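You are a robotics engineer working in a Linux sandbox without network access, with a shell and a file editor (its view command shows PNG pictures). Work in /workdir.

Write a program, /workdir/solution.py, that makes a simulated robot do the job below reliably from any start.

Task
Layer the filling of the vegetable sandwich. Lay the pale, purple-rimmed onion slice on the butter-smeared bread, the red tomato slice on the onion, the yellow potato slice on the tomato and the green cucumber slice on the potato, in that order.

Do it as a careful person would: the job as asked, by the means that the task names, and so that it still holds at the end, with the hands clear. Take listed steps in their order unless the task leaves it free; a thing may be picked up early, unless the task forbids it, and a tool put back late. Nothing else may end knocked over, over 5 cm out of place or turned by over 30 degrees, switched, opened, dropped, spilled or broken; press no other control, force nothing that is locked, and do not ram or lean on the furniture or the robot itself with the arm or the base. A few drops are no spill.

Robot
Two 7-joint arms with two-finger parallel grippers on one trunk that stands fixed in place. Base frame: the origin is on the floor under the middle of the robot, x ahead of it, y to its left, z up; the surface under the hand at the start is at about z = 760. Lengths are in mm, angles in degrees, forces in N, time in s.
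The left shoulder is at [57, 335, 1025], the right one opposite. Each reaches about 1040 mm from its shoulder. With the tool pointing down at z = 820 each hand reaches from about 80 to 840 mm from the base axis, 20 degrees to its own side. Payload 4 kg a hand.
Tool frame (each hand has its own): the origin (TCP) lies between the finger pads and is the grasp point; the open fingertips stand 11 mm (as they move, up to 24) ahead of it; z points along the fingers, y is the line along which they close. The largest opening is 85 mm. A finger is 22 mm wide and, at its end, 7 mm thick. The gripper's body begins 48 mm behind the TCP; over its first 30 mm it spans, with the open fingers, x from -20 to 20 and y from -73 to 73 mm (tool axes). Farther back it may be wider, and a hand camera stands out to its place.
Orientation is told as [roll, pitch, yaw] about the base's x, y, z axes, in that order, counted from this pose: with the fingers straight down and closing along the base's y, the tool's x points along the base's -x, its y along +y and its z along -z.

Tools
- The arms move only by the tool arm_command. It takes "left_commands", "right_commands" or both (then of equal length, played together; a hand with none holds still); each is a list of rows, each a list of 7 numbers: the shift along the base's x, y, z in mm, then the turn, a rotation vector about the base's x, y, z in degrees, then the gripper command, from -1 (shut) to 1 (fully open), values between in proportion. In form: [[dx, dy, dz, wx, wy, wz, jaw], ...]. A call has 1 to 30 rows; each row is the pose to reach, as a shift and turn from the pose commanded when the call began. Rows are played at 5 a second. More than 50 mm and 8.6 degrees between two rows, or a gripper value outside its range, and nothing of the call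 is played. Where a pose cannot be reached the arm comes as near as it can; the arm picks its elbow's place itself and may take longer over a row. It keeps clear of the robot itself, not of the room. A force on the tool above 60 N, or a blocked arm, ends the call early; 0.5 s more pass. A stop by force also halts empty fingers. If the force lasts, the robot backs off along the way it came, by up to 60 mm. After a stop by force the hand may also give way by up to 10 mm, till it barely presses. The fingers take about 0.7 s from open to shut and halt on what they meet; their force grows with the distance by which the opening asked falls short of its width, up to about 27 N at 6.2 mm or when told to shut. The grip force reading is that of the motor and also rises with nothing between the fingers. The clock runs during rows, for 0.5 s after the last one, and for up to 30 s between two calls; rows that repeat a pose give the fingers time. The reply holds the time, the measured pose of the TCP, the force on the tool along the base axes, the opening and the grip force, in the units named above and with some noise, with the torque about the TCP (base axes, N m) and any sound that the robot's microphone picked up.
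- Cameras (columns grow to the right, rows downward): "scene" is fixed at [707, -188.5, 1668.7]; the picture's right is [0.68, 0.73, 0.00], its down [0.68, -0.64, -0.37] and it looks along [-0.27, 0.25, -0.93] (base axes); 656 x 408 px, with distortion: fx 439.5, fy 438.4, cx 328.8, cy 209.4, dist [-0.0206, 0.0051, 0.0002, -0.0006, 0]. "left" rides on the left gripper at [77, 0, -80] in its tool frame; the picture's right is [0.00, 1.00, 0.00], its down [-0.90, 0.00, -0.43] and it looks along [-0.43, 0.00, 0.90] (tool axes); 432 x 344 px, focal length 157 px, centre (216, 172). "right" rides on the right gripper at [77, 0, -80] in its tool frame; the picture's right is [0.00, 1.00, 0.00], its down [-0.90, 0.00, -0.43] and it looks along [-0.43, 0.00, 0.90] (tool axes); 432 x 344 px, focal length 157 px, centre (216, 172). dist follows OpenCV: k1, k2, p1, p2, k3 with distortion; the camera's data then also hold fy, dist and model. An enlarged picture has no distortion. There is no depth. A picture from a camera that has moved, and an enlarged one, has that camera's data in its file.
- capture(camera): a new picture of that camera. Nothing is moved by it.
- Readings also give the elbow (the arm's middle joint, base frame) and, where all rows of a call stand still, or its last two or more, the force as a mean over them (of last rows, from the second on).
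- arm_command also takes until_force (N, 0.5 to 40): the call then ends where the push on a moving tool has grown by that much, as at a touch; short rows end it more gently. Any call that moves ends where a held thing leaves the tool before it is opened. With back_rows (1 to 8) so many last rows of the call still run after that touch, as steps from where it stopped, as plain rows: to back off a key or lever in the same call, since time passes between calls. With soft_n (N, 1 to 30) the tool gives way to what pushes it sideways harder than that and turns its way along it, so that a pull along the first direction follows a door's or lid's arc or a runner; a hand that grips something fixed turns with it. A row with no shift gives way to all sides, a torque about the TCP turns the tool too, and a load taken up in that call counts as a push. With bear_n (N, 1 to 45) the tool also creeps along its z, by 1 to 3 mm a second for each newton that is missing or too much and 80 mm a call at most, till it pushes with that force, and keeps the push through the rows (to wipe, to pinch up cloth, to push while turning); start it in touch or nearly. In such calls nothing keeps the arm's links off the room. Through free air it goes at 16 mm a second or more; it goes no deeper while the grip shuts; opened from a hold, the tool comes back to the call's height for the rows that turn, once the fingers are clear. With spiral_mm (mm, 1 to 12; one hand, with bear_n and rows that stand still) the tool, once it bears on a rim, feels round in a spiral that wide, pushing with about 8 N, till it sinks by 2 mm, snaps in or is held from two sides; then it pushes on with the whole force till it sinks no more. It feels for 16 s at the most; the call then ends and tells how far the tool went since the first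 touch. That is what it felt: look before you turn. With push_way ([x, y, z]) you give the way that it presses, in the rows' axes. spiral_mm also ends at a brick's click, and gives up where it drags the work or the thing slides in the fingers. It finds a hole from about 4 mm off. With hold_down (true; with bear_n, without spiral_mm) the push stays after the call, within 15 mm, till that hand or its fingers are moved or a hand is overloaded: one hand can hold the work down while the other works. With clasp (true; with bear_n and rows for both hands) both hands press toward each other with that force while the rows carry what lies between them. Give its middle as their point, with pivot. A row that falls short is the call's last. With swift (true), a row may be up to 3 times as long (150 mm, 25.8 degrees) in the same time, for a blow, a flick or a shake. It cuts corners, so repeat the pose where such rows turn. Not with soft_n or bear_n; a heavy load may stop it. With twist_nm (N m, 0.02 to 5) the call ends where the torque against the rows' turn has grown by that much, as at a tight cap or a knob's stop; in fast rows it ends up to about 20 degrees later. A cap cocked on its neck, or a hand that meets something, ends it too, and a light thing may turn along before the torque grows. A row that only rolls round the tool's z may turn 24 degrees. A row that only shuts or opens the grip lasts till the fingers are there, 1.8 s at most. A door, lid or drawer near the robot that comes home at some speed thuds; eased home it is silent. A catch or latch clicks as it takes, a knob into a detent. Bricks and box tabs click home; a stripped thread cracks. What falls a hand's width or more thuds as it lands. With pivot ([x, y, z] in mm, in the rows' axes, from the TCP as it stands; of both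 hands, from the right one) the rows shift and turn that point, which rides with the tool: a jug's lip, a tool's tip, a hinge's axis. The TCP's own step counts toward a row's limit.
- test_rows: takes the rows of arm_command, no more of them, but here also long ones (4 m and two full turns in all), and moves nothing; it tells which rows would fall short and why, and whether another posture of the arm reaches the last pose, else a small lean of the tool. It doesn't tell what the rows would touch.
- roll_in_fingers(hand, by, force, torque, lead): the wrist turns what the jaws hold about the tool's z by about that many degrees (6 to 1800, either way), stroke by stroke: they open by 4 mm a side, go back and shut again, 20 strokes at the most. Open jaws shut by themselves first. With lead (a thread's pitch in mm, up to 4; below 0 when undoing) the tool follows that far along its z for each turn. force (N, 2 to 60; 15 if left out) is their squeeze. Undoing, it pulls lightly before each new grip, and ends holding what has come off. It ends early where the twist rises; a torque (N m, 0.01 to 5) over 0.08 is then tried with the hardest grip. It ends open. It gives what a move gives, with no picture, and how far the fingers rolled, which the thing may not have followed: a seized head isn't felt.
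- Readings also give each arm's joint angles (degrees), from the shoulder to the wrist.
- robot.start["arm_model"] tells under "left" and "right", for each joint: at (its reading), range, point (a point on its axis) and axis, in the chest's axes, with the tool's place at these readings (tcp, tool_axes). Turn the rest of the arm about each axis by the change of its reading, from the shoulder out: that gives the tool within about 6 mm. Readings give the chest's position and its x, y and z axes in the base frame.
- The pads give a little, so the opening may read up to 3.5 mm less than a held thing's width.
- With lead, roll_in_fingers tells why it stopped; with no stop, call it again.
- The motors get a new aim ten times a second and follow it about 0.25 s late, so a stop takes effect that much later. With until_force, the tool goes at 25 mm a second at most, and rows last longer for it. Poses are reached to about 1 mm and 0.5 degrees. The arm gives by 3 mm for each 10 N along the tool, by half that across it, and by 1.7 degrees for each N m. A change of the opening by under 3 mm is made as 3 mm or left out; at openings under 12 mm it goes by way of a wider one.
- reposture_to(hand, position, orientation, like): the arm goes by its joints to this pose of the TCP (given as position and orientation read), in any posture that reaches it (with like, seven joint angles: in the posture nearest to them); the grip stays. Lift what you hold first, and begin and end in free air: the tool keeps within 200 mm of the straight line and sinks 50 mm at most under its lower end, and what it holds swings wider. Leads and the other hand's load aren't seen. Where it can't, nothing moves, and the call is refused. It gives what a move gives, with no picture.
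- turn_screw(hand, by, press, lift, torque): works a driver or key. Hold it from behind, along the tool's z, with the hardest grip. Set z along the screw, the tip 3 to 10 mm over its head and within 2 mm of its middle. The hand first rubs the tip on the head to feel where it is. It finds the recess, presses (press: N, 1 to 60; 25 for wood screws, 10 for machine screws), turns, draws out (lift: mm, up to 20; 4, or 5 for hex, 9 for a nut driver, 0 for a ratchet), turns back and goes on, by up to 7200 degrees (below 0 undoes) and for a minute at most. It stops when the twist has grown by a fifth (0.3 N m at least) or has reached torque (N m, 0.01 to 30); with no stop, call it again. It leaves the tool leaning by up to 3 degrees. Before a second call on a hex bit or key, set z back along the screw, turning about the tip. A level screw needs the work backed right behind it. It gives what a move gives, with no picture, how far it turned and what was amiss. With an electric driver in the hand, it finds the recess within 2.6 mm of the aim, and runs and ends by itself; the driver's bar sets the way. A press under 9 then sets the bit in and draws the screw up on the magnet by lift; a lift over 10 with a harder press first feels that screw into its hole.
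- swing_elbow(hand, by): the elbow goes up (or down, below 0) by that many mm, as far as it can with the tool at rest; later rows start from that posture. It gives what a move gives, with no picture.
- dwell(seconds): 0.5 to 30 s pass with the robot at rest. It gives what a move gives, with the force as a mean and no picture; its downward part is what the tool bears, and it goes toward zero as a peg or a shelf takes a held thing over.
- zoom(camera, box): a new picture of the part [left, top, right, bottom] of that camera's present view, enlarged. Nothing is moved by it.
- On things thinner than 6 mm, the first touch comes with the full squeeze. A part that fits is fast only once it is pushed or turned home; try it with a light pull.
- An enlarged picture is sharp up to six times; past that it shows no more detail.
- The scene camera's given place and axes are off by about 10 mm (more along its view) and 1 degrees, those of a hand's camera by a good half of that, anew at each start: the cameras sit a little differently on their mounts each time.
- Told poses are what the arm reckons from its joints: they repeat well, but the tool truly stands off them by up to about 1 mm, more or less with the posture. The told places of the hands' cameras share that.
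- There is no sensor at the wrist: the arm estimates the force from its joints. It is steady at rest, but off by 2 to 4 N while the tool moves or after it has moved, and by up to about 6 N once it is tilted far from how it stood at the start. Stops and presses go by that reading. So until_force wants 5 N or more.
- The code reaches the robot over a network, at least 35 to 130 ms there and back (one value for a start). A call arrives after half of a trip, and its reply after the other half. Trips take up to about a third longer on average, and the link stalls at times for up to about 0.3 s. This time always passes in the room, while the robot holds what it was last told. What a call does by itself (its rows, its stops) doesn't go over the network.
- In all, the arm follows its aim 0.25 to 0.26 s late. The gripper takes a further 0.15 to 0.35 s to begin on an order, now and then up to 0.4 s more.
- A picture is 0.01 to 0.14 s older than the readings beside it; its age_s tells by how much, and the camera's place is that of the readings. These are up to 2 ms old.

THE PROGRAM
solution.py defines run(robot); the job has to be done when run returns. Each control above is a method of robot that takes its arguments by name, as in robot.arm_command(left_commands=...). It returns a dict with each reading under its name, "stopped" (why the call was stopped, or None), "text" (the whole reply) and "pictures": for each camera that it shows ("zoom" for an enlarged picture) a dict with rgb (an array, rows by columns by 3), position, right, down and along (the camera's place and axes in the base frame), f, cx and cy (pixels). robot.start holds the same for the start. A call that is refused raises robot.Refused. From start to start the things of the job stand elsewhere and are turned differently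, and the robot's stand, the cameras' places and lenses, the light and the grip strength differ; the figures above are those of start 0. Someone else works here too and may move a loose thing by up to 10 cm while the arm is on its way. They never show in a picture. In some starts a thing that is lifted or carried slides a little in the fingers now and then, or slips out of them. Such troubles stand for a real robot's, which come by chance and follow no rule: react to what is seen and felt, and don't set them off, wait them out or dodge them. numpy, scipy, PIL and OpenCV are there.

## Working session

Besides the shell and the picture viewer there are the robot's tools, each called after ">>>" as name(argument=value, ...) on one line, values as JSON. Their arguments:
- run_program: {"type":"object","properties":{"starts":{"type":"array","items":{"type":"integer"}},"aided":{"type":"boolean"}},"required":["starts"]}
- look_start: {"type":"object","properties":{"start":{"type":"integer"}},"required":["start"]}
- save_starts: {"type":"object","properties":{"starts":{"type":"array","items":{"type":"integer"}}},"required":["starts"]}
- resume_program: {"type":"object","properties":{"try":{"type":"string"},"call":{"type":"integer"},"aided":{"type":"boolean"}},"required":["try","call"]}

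Start 0 reads:
time_s: 0.0
left_position: [473.5, 266.7, 1072.1]
left_orientation: [0.1, 0.0, 0.0]
left_ft_force: [0.0, 0.0, 0.0]
left_ft_torque: [0.0, 0.0, 0.0]
left_grip_width: 85.3
left_finger_force: 0.0
left_joint angles: [-29.6, 23.9, -57.9, 82.9, 20.3, 84.2, 152.0]
left_elbow: [200.0, 419.0, 1411.9]
right_position: [496.1, -221.6, 1046.7]
right_orientation: [0.1, -0.1, 0.0]
right_ft_force: [0.0, 0.0, 0.0]
right_ft_torque: [0.0, 0.0, 0.0]
right_grip_width: 85.3
right_finger_force: 0.1
right_joint angles: [-23.2, 32.0, -63.3, 80.8, 28.4, 84.2, 140.8]
right_elbow: [256.9, -423.8, 1384.9]
chest position: [-0.0, -0.1, 1024.6]
chest axes: [[1.0, -0.0002, 0.0], [0.0002, 1.0, 0.0], [0.0, 0.0, 1.0]]
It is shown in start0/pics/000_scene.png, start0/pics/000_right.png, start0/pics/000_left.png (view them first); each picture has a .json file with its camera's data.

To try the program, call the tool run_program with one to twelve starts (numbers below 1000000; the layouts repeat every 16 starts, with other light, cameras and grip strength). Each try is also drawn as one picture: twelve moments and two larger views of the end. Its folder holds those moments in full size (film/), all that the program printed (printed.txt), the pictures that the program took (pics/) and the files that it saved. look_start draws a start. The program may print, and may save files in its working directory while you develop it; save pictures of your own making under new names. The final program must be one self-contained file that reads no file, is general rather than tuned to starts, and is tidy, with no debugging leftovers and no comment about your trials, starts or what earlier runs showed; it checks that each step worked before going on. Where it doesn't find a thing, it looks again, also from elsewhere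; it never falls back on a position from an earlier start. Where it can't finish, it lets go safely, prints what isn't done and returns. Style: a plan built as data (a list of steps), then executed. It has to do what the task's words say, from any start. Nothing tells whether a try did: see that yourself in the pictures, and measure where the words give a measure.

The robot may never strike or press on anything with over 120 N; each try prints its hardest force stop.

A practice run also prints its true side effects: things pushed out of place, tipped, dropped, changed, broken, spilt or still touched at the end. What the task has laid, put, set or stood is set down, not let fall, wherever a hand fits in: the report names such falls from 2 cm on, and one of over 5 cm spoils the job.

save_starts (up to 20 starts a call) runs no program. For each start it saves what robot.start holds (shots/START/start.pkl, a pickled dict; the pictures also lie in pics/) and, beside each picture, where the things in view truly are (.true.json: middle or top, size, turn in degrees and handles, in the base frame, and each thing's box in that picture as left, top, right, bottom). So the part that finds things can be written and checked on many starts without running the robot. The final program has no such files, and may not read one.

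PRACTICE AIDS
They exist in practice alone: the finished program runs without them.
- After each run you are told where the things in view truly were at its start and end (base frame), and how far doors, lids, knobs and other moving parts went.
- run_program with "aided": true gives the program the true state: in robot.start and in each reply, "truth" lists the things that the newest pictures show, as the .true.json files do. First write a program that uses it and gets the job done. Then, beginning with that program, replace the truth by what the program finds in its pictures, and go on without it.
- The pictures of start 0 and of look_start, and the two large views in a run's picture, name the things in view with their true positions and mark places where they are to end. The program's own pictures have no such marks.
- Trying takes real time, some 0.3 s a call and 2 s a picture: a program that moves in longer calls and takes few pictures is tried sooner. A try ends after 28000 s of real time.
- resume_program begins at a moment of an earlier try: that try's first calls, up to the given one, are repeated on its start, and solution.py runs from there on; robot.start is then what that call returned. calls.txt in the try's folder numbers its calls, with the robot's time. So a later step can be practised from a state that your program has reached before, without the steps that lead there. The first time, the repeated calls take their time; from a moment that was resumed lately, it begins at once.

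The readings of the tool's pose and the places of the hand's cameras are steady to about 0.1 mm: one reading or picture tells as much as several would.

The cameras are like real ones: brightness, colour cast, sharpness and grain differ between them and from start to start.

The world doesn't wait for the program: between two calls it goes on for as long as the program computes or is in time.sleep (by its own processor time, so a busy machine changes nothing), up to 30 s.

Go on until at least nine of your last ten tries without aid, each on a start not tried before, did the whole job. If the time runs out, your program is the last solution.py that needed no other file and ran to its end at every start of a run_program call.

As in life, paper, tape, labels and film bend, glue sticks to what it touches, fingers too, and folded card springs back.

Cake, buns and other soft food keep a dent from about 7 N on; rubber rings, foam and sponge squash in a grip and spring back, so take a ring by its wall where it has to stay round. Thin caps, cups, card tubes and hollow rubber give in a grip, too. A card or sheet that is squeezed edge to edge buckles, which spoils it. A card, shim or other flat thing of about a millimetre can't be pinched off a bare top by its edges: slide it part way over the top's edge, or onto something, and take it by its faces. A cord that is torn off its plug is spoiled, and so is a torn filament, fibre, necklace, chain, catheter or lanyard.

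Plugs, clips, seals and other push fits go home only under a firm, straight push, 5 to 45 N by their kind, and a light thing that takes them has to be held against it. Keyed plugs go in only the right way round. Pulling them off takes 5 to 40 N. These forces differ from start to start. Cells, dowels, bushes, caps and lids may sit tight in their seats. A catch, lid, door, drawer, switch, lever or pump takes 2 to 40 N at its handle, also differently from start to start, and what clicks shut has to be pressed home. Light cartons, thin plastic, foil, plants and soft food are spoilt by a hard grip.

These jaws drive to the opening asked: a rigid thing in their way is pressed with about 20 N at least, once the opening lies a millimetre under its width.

```bash
cd /workdir; ls -laR . | head -50; cat start0/pics/*.json; nproc; python3 -c "import cv2, numpy, scipy; print(cv2.__version__, numpy.__version__, scipy.__version__)"
```

```text
.:
total 16
drwxr-xr-x  4 agent agent 4096 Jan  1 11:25 .
drwxr-xr-x 22 root  root  4096 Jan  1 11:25 ..
drwxr-xr-x  2 agent agent 4096 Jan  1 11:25 pics
drwxr-xr-x  3 agent agent 4096 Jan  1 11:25 start0

./pics:
total 8
drwxr-xr-x 2 agent agent 4096 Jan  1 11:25 .
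drwxr-xr-x 4 agent agent 4096 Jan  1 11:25 ..

./start0:
total 12
drwxr-xr-x 3 agent agent 4096 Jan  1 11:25 .
drwxr-xr-x 4 agent agent 4096 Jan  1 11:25 ..
drwxr-xr-x 2 agent agent 4096 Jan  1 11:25 pics

./start0/pics:
total 940
drwxr-xr-x 2 agent agent   4096 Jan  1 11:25 .
drwxr-xr-x 3 agent agent   4096 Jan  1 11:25 ..
-rw-r--r-- 1 agent agent    193 Jan  1  1970 000_left.json
-rw-r--r-- 1 agent agent 243301 Jan  1  1970 000_left.png
-rw-r--r-- 1 agent agent    191 Jan  1  1970 000_right.json
-rw-r--r-- 1 agent agent 229596 Jan  1  1970 000_right.png
-rw-r--r-- 1 agent agent    275 Jan  1  1970 000_scene.json
-rw-r--r-- 1 agent agent 459212 Jan  1  1970 000_scene.png
{"position": [396.8, 266.9, 1152.1], "right": [0.0018, 1.0, 0.0012], "down": [0.9028, -0.0021, 0.4302], "along": [0.4302, 0.0003, -0.9028], "f": 156.7, "cx": 216.0, "cy": 172.0, "age_s": 0.014}{"position": [418.9, -221.5, 1126.4], "right": [0.0016, 1.0, 0.0012], "down": [0.9024, -0.002, 0.431], "along": [0.431, 0.0004, -0.9024], "f": 156.7, "cx": 216.0, "cy": 172.0, "age_s": 0.019}{"position": [707.0, -188.5, 1668.7], "right": [0.6826, 0.7308, 0.0], "down": [0.6804, -0.6354, -0.3652], "along": [-0.2669, 0.2493, -0.9309], "f": 439.5, "cx": 328.8, "cy": 209.4, "fy": 438.4, "dist": [-0.0206, 0.0051, 0.0002, -0.0006, 0], "model": "radial", "age_s": 0.015}2
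4.12.0 2.3.5 1.16.1
```

View /workdir/start0/pics/000_scene.png

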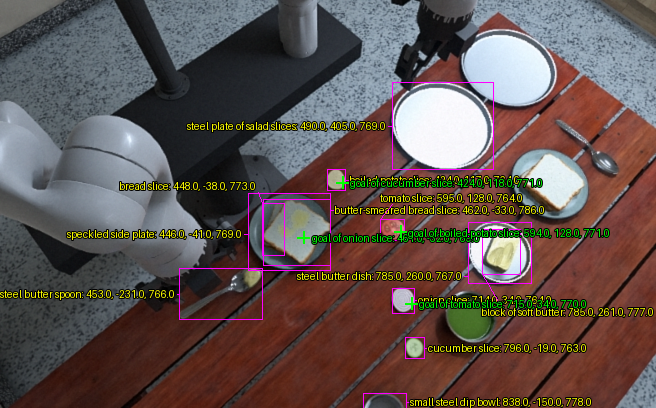

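View /workdir/start0/pics/000_right.png

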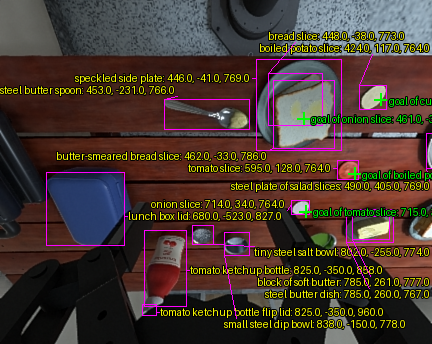

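View /workdir/start0/pics/000_left.png

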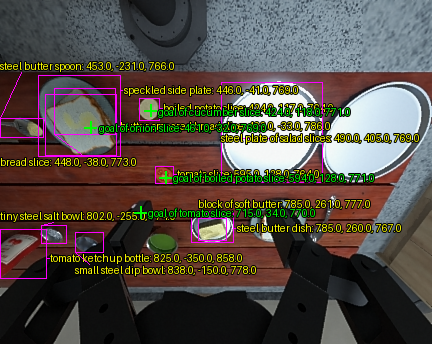

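>>> save_starts(starts=[0,1,2,3,4,5,6,7,8,9,10,11,12,13,14,15])

```text
shots/0: start.pkl, pics/000_scene.true.json, pics/000_right.true.json, pics/000_left.true.json
shots/1: start.pkl, pics/000_scene.true.json, pics/000_right.true.json, pics/000_left.true.json
shots/2: start.pkl, pics/000_scene.true.json, pics/000_right.true.json, pics/000_left.true.json
shots/3: start.pkl, pics/000_scene.true.json, pics/000_right.true.json, pics/000_left.true.json
shots/4: start.pkl, pics/000_scene.true.json, pics/000_right.true.json, pics/000_left.true.json
shots/5: start.pkl, pics/000_scene.true.json, pics/000_right.true.json, pics/000_left.true.json
shots/6: start.pkl, pics/000_scene.true.json, pics/000_right.true.json, pics/000_left.true.json
shots/7: start.pkl, pics/000_scene.true.json, pics/000_right.true.json, pics/000_left.true.json
shots/8: start.pkl, pics/000_scene.true.json, pics/000_right.true.json, pics/000_left.true.json
shots/9: start.pkl, pics/000_scene.true.json, pics/000_right.true.json, pics/000_left.true.json
shots/10: start.pkl, pics/000_scene.true.json, pics/000_right.true.json, pics/000_left.true.json
shots/11: start.pkl, pics/000_scene.true.json, pics/000_right.true.json, pics/000_left.true.json
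shots/12: start.pkl, pics/000_scene.true.json, pics/000_right.true.json, pics/000_left.true.json
shots/13: start.pkl, pics/000_scene.true.json, pics/000_right.true.json, pics/000_left.true.json
shots/14: start.pkl, pics/000_scene.true.json, pics/000_right.true.json, pics/000_left.true.json
shots/15: start.pkl, pics/000_scene.true.json, pics/000_right.true.json, pics/000_left.true.json
```

```bash
cd /workdir; ls shots/0 shots/0/pics; cat shots/0/pics/000_scene.true.json; python3 -c "
import pickle
d=pickle.load(open('shots/0/start.pkl','rb'))
for k,v in d.items():
    if k=='pictures':
        for c,p in v.items(): print(c,{a:(b if a!='rgb' else b.shape) for a,b in p.items()})
    else: print(k,repr(v))
"
```

```text
shots/0:
pics
start.pkl

shots/0/pics:
000_left.json
000_left.png
000_left.true.json
000_right.json
000_right.png
000_right.true.json
000_scene.json
000_scene.png
000_scene.true.json
{"time_s": 0.0, "things": [{"name": "onion slice", "centre": [714.0, 34.0, 764.0], "size": [47.0, 48.0, 7.0], "yaw": -94.0, "tilt": 0, "foot_top_z": [760.0, 767.0], "box": [392, 288, 414, 313]}, {"name": "butter-smeared bread slice", "centre": [462.0, -33.0, 786.0], "corners": [[523.0, -70.0, 787.0], [501.0, 27.0, 787.0], [400.0, 3.0, 786.0], [427.0, -96.0, 783.0]], "top_z": 792.0, "box": [263, 199, 330, 265]}, {"name": "tomato slice", "centre": [595.0, 128.0, 764.0], "size": [49.0, 50.0, 8.0], "yaw": -18.0, "tilt": 0, "foot_top_z": [760.0, 768.0], "box": [380, 219, 404, 240]}, {"name": "boiled potato slice", "centre": [424.0, 117.0, 764.0], "size": [43.0, 46.0, 8.0], "yaw": -96.0, "tilt": 0, "foot_top_z": [760.0, 768.0], "box": [327, 169, 345, 190]}, {"name": "cucumber slice", "centre": [796.0, -19.0, 763.0], "size": [38.0, 36.0, 6.0], "yaw": 112.0, "tilt": 0, "foot_top_z": [760.0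, 766.0], "box": [405, 337, 424, 358]}, {"name": "steel butter spoon", "centre": [453.0, -231.0, 766.0], "size": [184.0, 42.0, 22.0], "yaw": 77.0, "tilt": 5, "foot_top_z": [747.0, 786.0], "box": [179, 268, 262, 319]}, {"name": "bread slice", "centre": [448.0, -38.0, 773.0], "corners": [[516.0, -56.0, 769.0], [472.0, 28.0, 775.0], [383.0, -17.0, 775.0], [430.0, -102.0, 776.0]], "top_z": 779.0, "box": [262, 203, 284, 255]}, {"name": "steel plate of salad slices", "centre": [490.0, 405.0, 769.0], "size": [242.0, 238.0, 18.0], "yaw": -90.0, "tilt": 0, "foot_top_z": [760.0, 778.0], "box": [392, 82, 493, 169]}, {"name": "speckled side plate", "centre": [446.0, -41.0, 769.0], "size": [176.0, 176.0, 18.0], "yaw": -90.0, "tilt": 0, "foot_top_z": [760.0, 778.0], "box": [248, 193, 330, 270]}, {"name": "tomato ketchup bottle flip lid", "centre": [825.0, -350.0, 960.0], "handles": [[803.0, -347.0, 957.0]], "moves": "turns", "axis": [0.14, 0.99, 0.0], "pivot": [845.0, -353.0, 957.0], "now": -0.0, "shut_open": [0.0, 150.0]}, {"name": "tomato ketchup bottle", "centre": [825.0, -350.0, 858.0], "size": [82.0, 52.0, 195.0], "yaw": -98.0, "tilt": 0, "foot_top_z": [760.0, 955.0]}, {"name": "tiny steel salt bowl", "centre": [802.0, -255.0, 774.0], "size": [64.0, 63.0, 29.0], "yaw": -90.0, "tilt": 0, "foot_top_z": [760.0, 789.0]}, {"name": "lunch box lid", "centre": [680.0, -523.0, 827.0], "handles": [[677.0, -592.0, 810.0]], "moves": "turns", "axis": [-1.0, 0.04, 0.0], "pivot": [682.0, -449.0, 805.0], "now": -0.0, "shut_open": [0.0, 105.0]}, {"name": "block of soft butter", "centre": [785.0, 261.0, 777.0], "corners": [[820.0, 230.0, 770.0], [794.0, 305.0, 767.0], [750.0, 290.0, 770.0], [775.0, 215.0, 777.0]], "top_z": 791.0, "box": [482, 229, 520, 274]}, {"name": "steel butter dish", "centre":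 [785.0, 260.0, 767.0], "size": [136.0, 134.0, 14.0], "yaw": -90.0, "tilt": 0, "foot_top_z": [760.0, 774.0], "box": [468, 222, 531, 283]}, {"name": "small steel dip bowl", "centre": [838.0, -150.0, 778.0], "size": [78.0, 77.0, 36.0], "yaw": -90.0, "tilt": 0, "foot_top_z": [760.0, 796.0], "box": [363, 393, 406, 422]}]}stopped None
text 'time_s: 0.0\nleft_position: [473.5, 266.7, 1072.1]\nleft_orientation: [0.1, 0.0, 0.0]\nleft_ft_force: [0.0, 0.0, 0.0]\nleft_ft_torque: [0.0, 0.0, 0.0]\nleft_grip_width: 85.3\nleft_finger_force: 0.0\nleft_joint angles: [-29.6, 23.9, -57.9, 82.9, 20.3, 84.2, 152.0]\nleft_elbow: [200.0, 419.0, 1411.9]\nright_position: [496.1, -221.6, 1046.7]\nright_orientation: [0.1, -0.1, 0.0]\nright_ft_force: [0.0, 0.0, 0.0]\nright_ft_torque: [0.0, 0.0, 0.0]\nright_grip_width: 85.3\nright_finger_force: 0.1\nright_joint angles: [-23.2, 32.0, -63.3, 80.8, 28.4, 84.2, 140.8]\nright_elbow: [256.9, -423.8, 1384.9]\nchest position: [-0.0, -0.1, 1024.6]\nchest axes: [[1.0, -0.0002, 0.0], [0.0002, 1.0, 0.0], [0.0, 0.0, 1.0]]'
time_s 0.0
left_position [473.5, 266.7, 1072.1]
left_orientation [0.1, 0.0, 0.0]
left_ft_force [0.0, 0.0, 0.0]
left_ft_torque [0.0, 0.0, 0.0]
left_grip_width 85.3
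left_finger_force 0.0
left_joint angles [-29.6, 23.9, -57.9, 82.9, 20.3, 84.2, 152.0]
left_elbow [200.0, 419.0, 1411.9]
right_position [496.1, -221.6, 1046.7]
right_orientation [0.1, -0.1, 0.0]
right_ft_force [0.0, 0.0, 0.0]
right_ft_torque [0.0, 0.0, 0.0]
right_grip_width 85.3
right_finger_force 0.1
right_joint angles [-23.2, 32.0, -63.3, 80.8, 28.4, 84.2, 140.8]
right_elbow [256.9, -423.8, 1384.9]
chest position [-0.0, -0.1, 1024.6]
chest axes [[1.0, -0.0002, 0.0], [0.0002, 1.0, 0.0], [0.0, 0.0, 1.0]]
scene {'position': array([ 707. , -188.5, 1668.7]), 'right': array([0.6826, 0.7308, 0.    ]), 'down': array([ 0.6804, -0.6354, -0.3652]), 'along': array([-0.2669,  0.2493, -0.9309]), 'f': 439.5, 'cx': 328.8, 'cy': 209.4, 'fy': 438.4, 'dist': array([-0.0206,  0.0051,  0.0002, -0.0006,  0.    ]), 'model': 'radial', 'age_s': 0.015, 'rgb': (408, 656, 3)}
right {'position': array([ 418.9, -221.5, 1126.4]), 'right': array([0.0016, 1.    , 0.0012]), 'down': array([ 0.9024, -0.002 ,  0.431 ]), 'along': array([ 4.310e-01,  4.000e-04, -9.024e-01]), 'f': 156.7, 'cx': 216.0, 'cy': 172.0, 'age_s': 0.019, 'rgb': (344, 432, 3)}
left {'position': array([ 396.8,  266.9, 1152.1]), 'right': array([0.0018, 1.    , 0.0012]), 'down': array([ 0.9028, -0.0021,  0.4302]), 'along': array([ 4.302e-01,  3.000e-04, -9.028e-01]), 'f': 156.7, 'cx': 216.0, 'cy': 172.0, 'age_s': 0.014, 'rgb': (344, 432, 3)}
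arm_model {'left': {'at': [-29.62, 23.94, -57.87, 82.94, 20.26, 84.18, 151.98], 'range': [[-175.0, 175.0], [-126.0, 126.0], [-175.0, 175.0], [2.0, 145.0], [-175.0, 175.0], [-117.0, 117.0], [-175.0, 175.0]], 'point': [[60.0, 330.0, -128.4], [57.3, 334.7, 0.0], [128.4, 382.4, 192.3], [200.0, 419.2, 386.7], [380.4, 316.4, 367.7], [473.4, 266.7, 356.9], [473.3, 266.7, 189.5]], 'axis': [[0.0, 0.0, -1.0], [-0.4942, 0.8693, 0.0], [0.3528, 0.2006, 0.9139], [0.41, 0.8449, -0.3437], [0.8781, -0.4675, -0.1018], [0.47, 0.8826, 0.0009], [0.0, 0.001, -1.0]], 'slides': [False, False, False, False, False, False, False], 'tcp': [473.3, 266.9, 47.4], 'tool_axes': [[-1.0, 0.0004, 0.0], [0.0004, 1.0, 0.001], [0.0, 0.001, -1.0]]}, 'right': {'at': [-23.23, 31.98, -63.25, 80.84, 28.38, 84.17, 140.83], 'range': [[-175.0, 175.0], [-126.0, 126.0], [-175.0, 175.0], [2.0, 145.0], [-175.0, 175.0], [-117.0, 117.0], [-175.0, 175.0]], 'point': [[60.0, -330.0, -128.4], [57.9, -334.9, 0.0], [157.7, -384.7, 178.5], [256.8, -424.1, 359.9], [414.3, -288.7, 342.0], [495.9, -222.0, 331.4], [496.0, -221.7, 164.0]], 'axis': [[0.0, 0.0, 1.0], [0.3944, 0.9189, 0.0], [-0.4866, 0.2089, -0.8483], [-0.5186, 0.7123, 0.4729], [-0.7715, -0.6282, 0.1003], [-0.6314, 0.7755, 0.0001], [-0.001, -0.0009, 1.0]], 'slides': [False, False, False, False, False, False, False], 'tcp': [496.1, -221.6, 21.9], 'tool_axes': [[-1.0, 0.0003, -0.001], [0.0003, 1.0, 0.0009], [0.001, 0.0009, -1.0]]}}
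```

```bash
cd /workdir; cat > tab.py <<'E'
import json,pickle,sys,glob
for s in range(16):
    d=pickle.load(open(f'shots/{s}/start.pkl','rb'))
    th={}
    for c in ['scene','left','right']:
        for t in json.load(open(f'shots/{s}/pics/000_{c}.true.json'))['things']:
            th.setdefault(t['name'],t).setdefault('cams',[])
            if 'box' in t: th[t['name']]['cams'].append(c[0])
    print('---',s,d['left_position'],d['right_position'],d['pictures']['scene']['position'],d['chest position'])
    for n,t in th.items():
        if 'slice' in n and 'plate' not in n or 'side plate' in n:
            print('   ',n,t['centre'],t.get('size'),t.get('foot_top_z',t.get('top_z')),t.get('tilt'),t['cams'])
    print('    others',[ (n,t['centre']) for n,t in th.items() if not('slice' in n and 'plate' not in n or 'side plate' in n)])
E
python3 tab.py
python3 -c "
from PIL import Image
for k in range(4):
    im=Image.new('RGB',(656*2,408*2))
    for i in range(4):
        im.paste(Image.open(f'shots/{k*4+i}/pics/000_scene.png'),((i%2)*656,(i//2)*408))
    im.resize((1968,1224),Image.LANCZOS).save(f'pics/m{k}.png')
"
```

```text
--- 0 [473.5, 266.7, 1072.1] [496.1, -221.6, 1046.7] [ 707.  -188.5 1668.7] [-0.0, -0.1, 1024.6]
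    onion slice [714.0, 34.0, 764.0] [47.0, 48.0, 7.0] [760.0, 767.0] 0 ['s', 'r']
    butter-smeared bread slice [462.0, -33.0, 786.0] None 792.0 None ['s', 'l', 'r']
    tomato slice [595.0, 128.0, 764.0] [49.0, 50.0, 8.0] [760.0, 768.0] 0 ['s', 'l', 'r']
    boiled potato slice [424.0, 117.0, 764.0] [43.0, 46.0, 8.0] [760.0, 768.0] 0 ['s', 'l', 'r']
    cucumber slice [796.0, -19.0, 763.0] [38.0, 36.0, 6.0] [760.0, 766.0] 0 ['s']
    bread slice [448.0, -38.0, 773.0] None 779.0 None ['s', 'l', 'r']
    speckled side plate [446.0, -41.0, 769.0] [176.0, 176.0, 18.0] [760.0, 778.0] 0 ['s', 'l', 'r']
    others [('steel butter spoon', [453.0, -231.0, 766.0]), ('steel plate of salad slices', [490.0, 405.0, 769.0]), ('tomato ketchup bottle flip lid', [825.0, -350.0, 960.0]), ('tomato ketchup bottle', [825.0, -350.0, 858.0]), ('tiny steel salt bowl', [802.0, -255.0, 774.0]), ('lunch box lid', [680.0, -523.0, 827.0]), ('block of soft butter', [785.0, 261.0, 777.0]), ('steel butter dish', [785.0, 260.0, 767.0]), ('small steel dip bowl', [838.0, -150.0, 778.0])]
--- 1 [475.9, 261.8, 1048.7] [504.4, -202.2, 1045.6] [ 698.9 -106.6 1698.5] [-0.1, -0.1, 1024.7]
    onion slice [733.0, -97.0, 764.0] [47.0, 48.0, 7.0] [760.0, 767.0] 0 ['s', 'l', 'r']
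    butter-smeared bread slice [462.0, -83.0, 786.0] None 792.0 None ['s', 'l', 'r']
    tomato slice [671.0, 103.0, 764.0] [49.0, 50.0, 8.0] [760.0, 768.0] 0 ['s', 'l', 'r']
    boiled potato slice [384.0, 130.0, 764.0] [43.0, 46.0, 8.0] [760.0, 768.0] 0 ['s', 'l', 'r']
    cucumber slice [473.0, 46.0, 763.0] [38.0, 36.0, 6.0] [760.0, 766.0] 0 ['s', 'l', 'r']
    bread slice [448.0, -88.0, 773.0] None 779.0 None ['s', 's', 's', 'l', 'l', 'l', 'r', 'r', 'r']
    speckled side plate [446.0, -91.0, 769.0] [176.0, 176.0, 18.0] [760.0, 778.0] 0 ['s', 'l', 'r']
    others [('steel butter spoon', [453.0, -281.0, 766.0]), ('steel plate of salad slices', [490.0, 355.0, 769.0]), ('block of soft butter', [785.0, 211.0, 777.0]), ('tiny steel salt bowl', [802.0, -305.0, 774.0]), ('steel butter dish', [785.0, 210.0, 767.0]), ('tomato ketchup bottle', [825.0, -400.0, 858.0]), ('small steel dip bowl', [838.0, -200.0, 778.0])]
--- 2 [543.4, 292.9, 975.2] [511.5, -183.1, 969.9] [ 238.2   22.2 1701.1] [-0.1, -0.1, 1025.0]
    onion slice [665.0, -105.0, 764.0] [47.0, 48.0, 7.0] [760.0, 767.0] 0 ['s', 'l', 'r']
    butter-smeared bread slice [462.0, -33.0, 786.0] None 792.0 None ['s', 'l', 'r']
    tomato slice [403.0, 172.0, 764.0] [49.0, 50.0, 8.0] [760.0, 768.0] 0 ['s', 'l', 'r']
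    boiled potato slice [538.0, 187.0, 764.0] [43.0, 46.0, 8.0] [760.0, 768.0] 0 ['s', 'l', 'r']
    cucumber slice [683.0, -10.0, 763.0] [38.0, 36.0, 6.0] [760.0, 766.0] 0 ['s', 'l', 'r']
    bread slice [448.0, -38.0, 773.0] None 779.0 None ['s', 's', 's', 'l', 'l', 'l', 'r']
    speckled side plate [446.0, -41.0, 769.0] [176.0, 176.0, 18.0] [760.0, 778.0] 0 ['s', 'l', 'r']
    others [('steel butter spoon', [453.0, -231.0, 766.0]), ('steel plate of salad slices', [490.0, 405.0, 769.0]), ('block of soft butter', [785.0, 261.0, 777.0]), ('steel butter dish', [785.0, 260.0, 767.0]), ('plate of spare bread', [760.0, 470.0, 769.0]), ('tomato ketchup bottle flip lid', [825.0, -350.0, 960.0]), ('tiny steel salt bowl', [802.0, -255.0, 774.0])]
--- 3 [504.6, 201.8, 1048.9] [477.0, -260.9, 1069.8] [ 415.1  -28.2 1767.4] [0.1, -0.0, 1024.9]
    onion slice [608.0, -349.0, 764.0] [47.0, 48.0, 7.0] [760.0, 767.0] 0 ['s', 'l', 'r']
    butter-smeared bread slice [512.0, -33.0, 786.0] None 792.0 None ['s', 'l', 'r']
    tomato slice [722.0, 277.0, 764.0] [49.0, 50.0, 8.0] [760.0, 768.0] 0 ['s', 'l', 'r']
    boiled potato slice [459.0, 101.0, 764.0] [43.0, 46.0, 8.0] [760.0, 768.0] 0 ['s', 'l', 'r']
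    cucumber slice [817.0, -3.0, 763.0] [38.0, 36.0, 6.0] [760.0, 766.0] 0 ['s']
    bread slice [498.0, -38.0, 773.0] None 779.0 None ['s', 'l', 'r']
    speckled side plate [496.0, -41.0, 769.0] [176.0, 176.0, 18.0] [760.0, 778.0] 0 ['s', 'l', 'r']
    others [('steel butter spoon', [503.0, -231.0, 766.0]), ('steel plate of salad slices', [540.0, 405.0, 769.0]), ('tomato ketchup bottle flip lid', [875.0, -350.0, 960.0]), ('block of soft butter', [835.0, 261.0, 777.0]), ('lunch box lid', [730.0, -523.0, 827.0]), ('steel butter dish', [835.0, 260.0, 767.0])]
--- 4 [513.1, 179.3, 992.2] [313.6, -568.1, 1060.3] [ 626.3 -408.7 1741.7] [-0.0, -0.0, 1024.9]
    onion slice [688.0, -210.0, 764.0] [47.0, 48.0, 7.0] [760.0, 767.0] 0 ['s', 'l', 'r']
    butter-smeared bread slice [462.0, -33.0, 786.0] None 792.0 None ['s', 'l', 'r']
    tomato slice [692.0, 32.0, 764.0] [49.0, 50.0, 8.0] [760.0, 768.0] 0 ['s', 'l', 'r']
    boiled potato slice [454.0, 85.0, 764.0] [43.0, 46.0, 8.0] [760.0, 768.0] 0 ['s', 'l']
    cucumber slice [529.0, 153.0, 763.0] [38.0, 36.0, 6.0] [760.0, 766.0] 0 ['s', 'l']
    bread slice [448.0, -38.0, 773.0] None 779.0 None ['s', 's', 's', 'l', 'l', 'l', 'r']
    speckled side plate [446.0, -40.0, 769.0] [176.0, 176.0, 18.0] [760.0, 778.0] 0 ['s', 'l', 'r']
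    others [('steel plate of salad slices', [490.0, 405.0, 769.0]), ('block of soft butter', [785.0, 261.0, 777.0]), ('steel butter dish', [785.0, 260.0, 767.0]), ('steel bowl of green chutney', [828.0, 100.0, 782.0]), ('sandwich press lid', [557.0, -795.0, 853.0]), ('sandwich press', [534.0, -795.0, 794.0]), ('lunch box lid', [680.0, -523.0, 827.0])]
--- 5 [499.9, 213.2, 1016.5] [437.7, -140.0, 1064.5] [ 759.5  188.2 1681.3] [-0.1, -0.0, 1024.8]
    onion slice [591.0, -216.0, 764.0] [47.0, 48.0, 7.0] [760.0, 767.0] 0 ['s', 'l', 'r']
    butter-smeared bread slice [462.0, 17.0, 786.0] None 792.0 None ['s', 'l', 'r']
    tomato slice [737.0, 50.0, 764.0] [49.0, 50.0, 8.0] [760.0, 768.0] 0 ['s', 'l']
    boiled potato slice [673.0, 338.0, 764.0] [43.0, 46.0, 8.0] [760.0, 768.0] 0 ['s', 'l', 'r']
    cucumber slice [594.0, -91.0, 763.0] [38.0, 36.0, 6.0] [760.0, 766.0] 0 ['s', 'l', 'r']
    bread slice [448.0, 12.0, 773.0] None 779.0 None ['s', 'l', 'r']
    speckled side plate [446.0, 10.0, 769.0] [176.0, 176.0, 18.0] [760.0, 778.0] 0 ['s', 'l', 'r']
    others [('steel butter spoon', [453.0, -181.0, 766.0]), ('steel plate of salad slices', [490.0, 455.0, 769.0]), ('block of soft butter', [785.0, 311.0, 777.0]), ('steel butter dish', [785.0, 310.0, 767.0]), ('steel bowl of green chutney', [828.0, 150.0, 782.0]), ('tomato ketchup bottle flip lid', [825.0, -300.0, 960.0])]
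--- 6 [568.5, 266.0, 973.3] [444.1, -117.8, 1076.4] [ 170.3  180.3 1655.9] [0.1, -0.1, 1024.9]
    onion slice [581.0, -93.0, 764.0] [47.0, 48.0, 7.0] [760.0, 767.0] 0 ['s', 'l', 'r']
    butter-smeared bread slice [462.0, -33.0, 786.0] None 792.0 None ['s', 'l', 'r']
    tomato slice [415.0, 200.0, 764.0] [49.0, 50.0, 8.0] [760.0, 768.0] 0 ['s', 'l', 'r']
    boiled potato slice [415.0, 102.0, 764.0] [43.0, 46.0, 8.0] [760.0, 768.0] 0 ['s', 'l', 'r']
    cucumber slice [567.0, 114.0, 763.0] [38.0, 36.0, 6.0] [760.0, 766.0] 0 ['s', 'l', 'r']
    bread slice [448.0, -38.0, 773.0] None 779.0 None ['s', 's', 's', 'l', 'l', 'l', 'r', 'r', 'r']
    speckled side plate [446.0, -41.0, 769.0] [176.0, 176.0, 18.0] [760.0, 778.0] 0 ['s', 'l', 'r']
    others [('steel plate of salad slices', [490.0, 405.0, 769.0]), ('block of soft butter', [785.0, 261.0, 777.0]), ('steel butter dish', [785.0, 260.0, 767.0]), ('steel butter spoon', [453.0, -231.0, 766.0]), ('plate of spare bread', [760.0, 470.0, 769.0]), ('steel bowl of green chutney', [828.0, 100.0, 782.0])]
--- 7 [452.8, -79.1, 1056.5] [354.1, -476.7, 1010.1] [ 839.9 -426.8 1674.8] [0.0, 0.1, 1024.9]
    onion slice [652.0, -626.0, 764.0] [47.0, 48.0, 7.0] [760.0, 767.0] 0 ['s', 'l', 'r']
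    butter-smeared bread slice [586.0, -349.0, 786.0] None 792.0 None ['s', 'l', 'r']
    tomato slice [794.0, -383.0, 764.0] [49.0, 50.0, 8.0] [760.0, 768.0] 0 ['s', 'r']
    boiled potato slice [712.0, -398.0, 764.0] [43.0, 46.0, 8.0] [760.0, 768.0] 0 ['s', 'l', 'r']
    cucumber slice [749.0, -611.0, 763.0] [38.0, 36.0, 6.0] [760.0, 766.0] 0 ['s', 'l', 'r']
    bread slice [573.0, -344.0, 773.0] None 779.0 None ['s', 'l', 'r']
    speckled side plate [570.0, -344.0, 769.0] [176.0, 176.0, 18.0] [760.0, 778.0] 0 ['s', 'l', 'r']
    others [('steel butter spoon', [440.0, -483.0, 766.0]), ('lunch box lid', [394.0, -850.0, 827.0]), ('lunch box', [396.0, -848.0, 782.0]), ('tomato ketchup bottle flip lid', [619.0, -830.0, 960.0])]
--- 8 [523.6, 144.5, 1027.9] [492.0, -230.9, 1064.0] [ 634.7 -172.7 1721.6] [0.2, 0.1, 1024.7]
    onion slice [810.0, -53.0, 764.0] [47.0, 48.0, 7.0] [760.0, 767.0] 0 ['s', 'r']
    butter-smeared bread slice [462.0, -83.0, 786.0] None 792.0 None ['s', 'l', 'r']
    tomato slice [590.0, 156.0, 764.0] [49.0, 50.0, 8.0] [760.0, 768.0] 0 ['s', 'l', 'r']
    boiled potato slice [583.0, -67.0, 764.0] [43.0, 46.0, 8.0] [760.0, 768.0] 0 ['s', 'l', 'r']
    cucumber slice [835.0, -126.0, 763.0] [38.0, 36.0, 6.0] [760.0, 766.0] 0 ['s', 'l', 'r']
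    bread slice [448.0, -88.0, 773.0] None 779.0 None ['s', 's', 'l', 'l', 'r', 'r']
    speckled side plate [446.0, -91.0, 769.0] [176.0, 176.0, 18.0] [760.0, 778.0] 0 ['s', 'l', 'r']
    others [('steel butter spoon', [453.0, -281.0, 766.0]), ('steel plate of salad slices', [490.0, 355.0, 769.0]), ('block of soft butter', [785.0, 211.0, 777.0]), ('steel butter dish', [785.0, 210.0, 767.0]), ('tomato ketchup bottle flip lid', [825.0, -400.0, 960.0]), ('steel bowl of green chutney', [828.0, 50.0, 782.0]), ('tiny steel salt bowl', [802.0, -305.0, 774.0]), ('tomato ketchup bottle', [825.0, -400.0, 858.0])]
--- 9 [507.0, 195.3, 1050.0] [489.3, -236.5, 1048.5] [ 439.8 -140.9 1766.4] [-0.2, 0.1, 1024.9]
    onion slice [708.0, -264.0, 764.0] [47.0, 48.0, 7.0] [760.0, 767.0] 0 ['s', 'l', 'r']
    butter-smeared bread slice [462.0, -33.0, 786.0] None 792.0 None ['s', 'l', 'r']
    tomato slice [615.0, 226.0, 764.0] [49.0, 50.0, 8.0] [760.0, 768.0] 0 ['s', 'l', 'r']
    boiled potato slice [602.0, 80.0, 764.0] [43.0, 46.0, 8.0] [760.0, 768.0] 0 ['s', 'l', 'r']
    cucumber slice [682.0, 125.0, 763.0] [38.0, 36.0, 6.0] [760.0, 766.0] 0 ['s', 'l', 'r']
    bread slice [448.0, -38.0, 773.0] None 779.0 None ['s', 'l', 'r']
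    speckled side plate [446.0, -41.0, 769.0] [176.0, 176.0, 18.0] [760.0, 778.0] 0 ['s', 'l', 'r']
    others [('steel butter spoon', [453.0, -231.0, 766.0]), ('steel plate of salad slices', [490.0, 405.0, 769.0]), ('tomato ketchup bottle flip lid', [825.0, -350.0, 960.0]), ('block of soft butter', [785.0, 261.0, 777.0]), ('steel butter dish', [785.0, 260.0, 767.0]), ('tomato ketchup bottle', [825.0, -350.0, 858.0]), ('lunch box lid', [680.0, -523.0, 827.0]), ('tiny steel salt bowl', [802.0, -255.0, 774.0]), ('steel bowl of green chutney', [828.0, 100.0, 782.0])]
--- 10 [515.7, 170.3, 982.2] [433.8, -153.2, 1057.2] [ 829.2 -156.6 2017.6] [0.1, 0.0, 1024.7]
    onion slice [671.0, -221.0, 764.0] [47.0, 48.0, 7.0] [760.0, 767.0] 0 ['s', 'l', 'r']
    butter-smeared bread slice [462.0, -83.0, 786.0] None 792.0 None ['s', 'l', 'r']
    tomato slice [372.0, 65.0, 764.0] [49.0, 50.0, 8.0] [760.0, 768.0] 0 ['s', 'l', 'r']
    boiled potato slice [463.0, 128.0, 764.0] [43.0, 46.0, 8.0] [760.0, 768.0] 0 ['s', 'l', 'r']
    cucumber slice [595.0, 17.0, 763.0] [38.0, 36.0, 6.0] [760.0, 766.0] 0 ['s', 'l', 'r']
    bread slice [448.0, -88.0, 773.0] None 779.0 None ['s', 's', 's', 'l', 'l', 'l', 'r', 'r', 'r']
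    speckled side plate [446.0, -90.0, 769.0] [176.0, 176.0, 18.0] [760.0, 778.0] 0 ['s', 'l', 'r']
    others [('steel plate of salad slices', [490.0, 355.0, 769.0]), ('steel butter spoon', [453.0, -281.0, 766.0]), ('block of soft butter', [785.0, 211.0, 777.0]), ('steel butter dish', [785.0, 210.0, 767.0]), ('steel bowl of green chutney', [828.0, 50.0, 782.0]), ('plate of spare bread', [760.0, 420.0, 769.0])]
--- 11 [443.0, 121.7, 1063.1] [504.0, -352.4, 1006.2] [ 775.1  -65.9 1652.4] [-0.1, 0.1, 1024.8]
    onion slice [665.0, -295.0, 764.0] [47.0, 48.0, 7.0] [760.0, 767.0] 0 ['s', 'l', 'r']
    butter-smeared bread slice [462.0, -83.0, 786.0] None 792.0 None ['s', 'l', 'r']
    tomato slice [580.0, 42.0, 764.0] [49.0, 50.0, 8.0] [760.0, 768.0] 0 ['s', 'l', 'r']
    boiled potato slice [597.0, -58.0, 764.0] [43.0, 46.0, 8.0] [760.0, 768.0] 0 ['s', 'l', 'r']
    cucumber slice [762.0, -196.0, 763.0] [38.0, 36.0, 6.0] [760.0, 766.0] 0 ['s', 'l', 'r']
    bread slice [448.0, -88.0, 773.0] None 779.0 None ['s', 'l', 'r']
    speckled side plate [446.0, -91.0, 769.0] [176.0, 176.0, 18.0] [760.0, 778.0] 0 ['s', 'l', 'r']
    others [('steel butter spoon', [453.0, -281.0, 766.0]), ('tomato ketchup bottle flip lid', [825.0, -400.0, 960.0]), ('lunch box lid', [680.0, -573.0, 827.0]), ('tomato ketchup bottle', [825.0, -400.0, 858.0]), ('lunch box', [680.0, -570.0, 782.0]), ('tiny steel salt bowl', [802.0, -305.0, 774.0]), ('steel plate of salad slices', [490.0, 355.0, 769.0]), ('dial', [840.0, -530.0, 808.0]), ('small steel dip bowl', [838.0, -200.0, 778.0])]
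--- 12 [486.2, 243.0, 1015.0] [442.3, -126.5, 1072.7] [ 244.5    6.  1712.6] [-0.0, 0.2, 1024.9]
    onion slice [804.0, 7.0, 764.0] [47.0, 48.0, 7.0] [760.0, 767.0] 0 ['s', 'r']
    butter-smeared bread slice [462.0, -33.0, 786.0] None 792.0 None ['s', 'l', 'r']
    tomato slice [382.0, 165.0, 764.0] [49.0, 50.0, 8.0] [760.0, 768.0] 0 ['s', 'l', 'r']
    boiled potato slice [571.0, 102.0, 764.0] [43.0, 46.0, 8.0] [760.0, 768.0] 0 ['s', 'l', 'r']
    cucumber slice [461.0, 146.0, 763.0] [38.0, 36.0, 6.0] [760.0, 766.0] 0 ['s', 'l', 'r']
    bread slice [448.0, -38.0, 773.0] None 779.0 None ['s', 's', 's', 'l', 'l', 'l', 'r', 'r', 'r']
    speckled side plate [446.0, -41.0, 769.0] [176.0, 176.0, 18.0] [760.0, 778.0] 0 ['s', 'l', 'r']
    others [('steel plate of salad slices', [490.0, 405.0, 769.0]), ('steel butter spoon', [453.0, -231.0, 766.0]), ('block of soft butter', [785.0, 261.0, 777.0]), ('steel butter dish', [785.0, 260.0, 767.0]), ('plate of spare bread', [760.0, 470.0, 769.0]), ('steel bowl of green chutney', [828.0, 100.0, 782.0])]
--- 13 [521.5, 153.6, 1024.0] [471.2, -270.2, 1055.8] [ 773.4 -341.7 1727.5] [-0.0, -0.2, 1024.9]
    onion slice [742.0, -416.0, 764.0] [47.0, 48.0, 7.0] [760.0, 767.0] 0 ['s', 'l', 'r']
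    butter-smeared bread slice [512.0, -83.0, 786.0] None 792.0 None ['s', 'l', 'r']
    tomato slice [801.0, -55.0, 764.0] [49.0, 50.0, 8.0] [760.0, 768.0] 0 ['s']
    boiled potato slice [705.0, 167.0, 764.0] [43.0, 46.0, 8.0] [760.0, 768.0] 0 ['s', 'l', 'r']
    cucumber slice [656.0, 6.0, 763.0] [38.0, 36.0, 6.0] [760.0, 766.0] 0 ['s', 'l', 'r']
    bread slice [498.0, -88.0, 773.0] None 779.0 None ['s', 'l', 'r']
    speckled side plate [496.0, -91.0, 769.0] [176.0, 176.0, 18.0] [760.0, 778.0] 0 ['s', 'l', 'r']
    others [('steel butter spoon', [503.0, -281.0, 766.0]), ('steel plate of salad slices', [540.0, 355.0, 769.0]), ('block of soft butter', [835.0, 211.0, 777.0]), ('steel butter dish', [835.0, 210.0, 767.0]), ('tomato ketchup bottle flip lid', [875.0, -400.0, 960.0]), ('steel bowl of green chutney', [878.0, 50.0, 782.0])]
--- 14 [485.1, 244.7, 1034.6] [424.6, -178.1, 1077.1] [ 562.7 -193.2 1775.5] [-0.1, -0.2, 1024.7]
    onion slice [695.0, -332.0, 764.0] [47.0, 48.0, 7.0] [760.0, 767.0] 0 ['s', 'l', 'r']
    butter-smeared bread slice [462.0, -33.0, 786.0] None 792.0 None ['s', 'l', 'r']
    tomato slice [591.0, 215.0, 764.0] [49.0, 50.0, 8.0] [760.0, 768.0] 0 ['s', 'l', 'r']
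    boiled potato slice [686.0, 92.0, 764.0] [43.0, 46.0, 8.0] [760.0, 768.0] 0 ['s', 'l', 'r']
    cucumber slice [626.0, -86.0, 763.0] [38.0, 36.0, 6.0] [760.0, 766.0] 0 ['s', 'l', 'r']
    bread slice [448.0, -38.0, 773.0] None 779.0 None ['s', 's', 's', 'l', 'l', 'l', 'r', 'r', 'r']
    speckled side plate [446.0, -41.0, 769.0] [176.0, 176.0, 18.0] [760.0, 778.0] 0 ['s', 'l', 'r']
    others [('steel butter spoon', [453.0, -231.0, 766.0]), ('steel plate of salad slices', [490.0, 405.0, 769.0]), ('block of soft butter', [785.0, 261.0, 777.0]), ('steel butter dish', [785.0, 260.0, 767.0]), ('plate of spare bread', [760.0, 470.0, 769.0])]
--- 15 [499.8, 214.0, 1043.9] [513.0, -179.0, 973.9] [ 152.4  192.1 1686.6] [0.1, -0.1, 1024.8]
    onion slice [709.0, -17.0, 764.0] [47.0, 48.0, 7.0] [760.0, 767.0] 0 ['s', 'l']
    butter-smeared bread slice [412.0, 17.0, 786.0] None 792.0 None ['s', 'l', 'r']
    tomato slice [505.0, 283.0, 764.0] [49.0, 50.0, 8.0] [760.0, 768.0] 0 ['s', 'l']
    boiled potato slice [535.0, 46.0, 764.0] [43.0, 46.0, 8.0] [760.0, 768.0] 0 ['s', 'l', 'r']
    cucumber slice [681.0, -152.0, 763.0] [38.0, 36.0, 6.0] [760.0, 766.0] 0 ['s', 'l', 'r']
    bread slice [398.0, 12.0, 773.0] None 779.0 None ['s', 'l', 'r']
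    speckled side plate [396.0, 9.0, 769.0] [176.0, 176.0, 18.0] [760.0, 778.0] 0 ['s', 'l', 'r']
    others [('steel butter spoon', [403.0, -181.0, 766.0]), ('tomato ketchup bottle flip lid', [775.0, -300.0, 960.0]), ('tiny steel salt bowl', [752.0, -205.0, 774.0]), ('tomato ketchup bottle', [775.0, -300.0, 858.0]), ('small steel dip bowl', [788.0, -100.0, 778.0]), ('lunch box lid', [630.0, -473.0, 827.0]), ('block of soft butter', [735.0, 311.0, 777.0]), ('lunch box', [630.0, -470.0, 782.0]), ('steel plate of salad slices', [440.0, 455.0, 769.0])]
```

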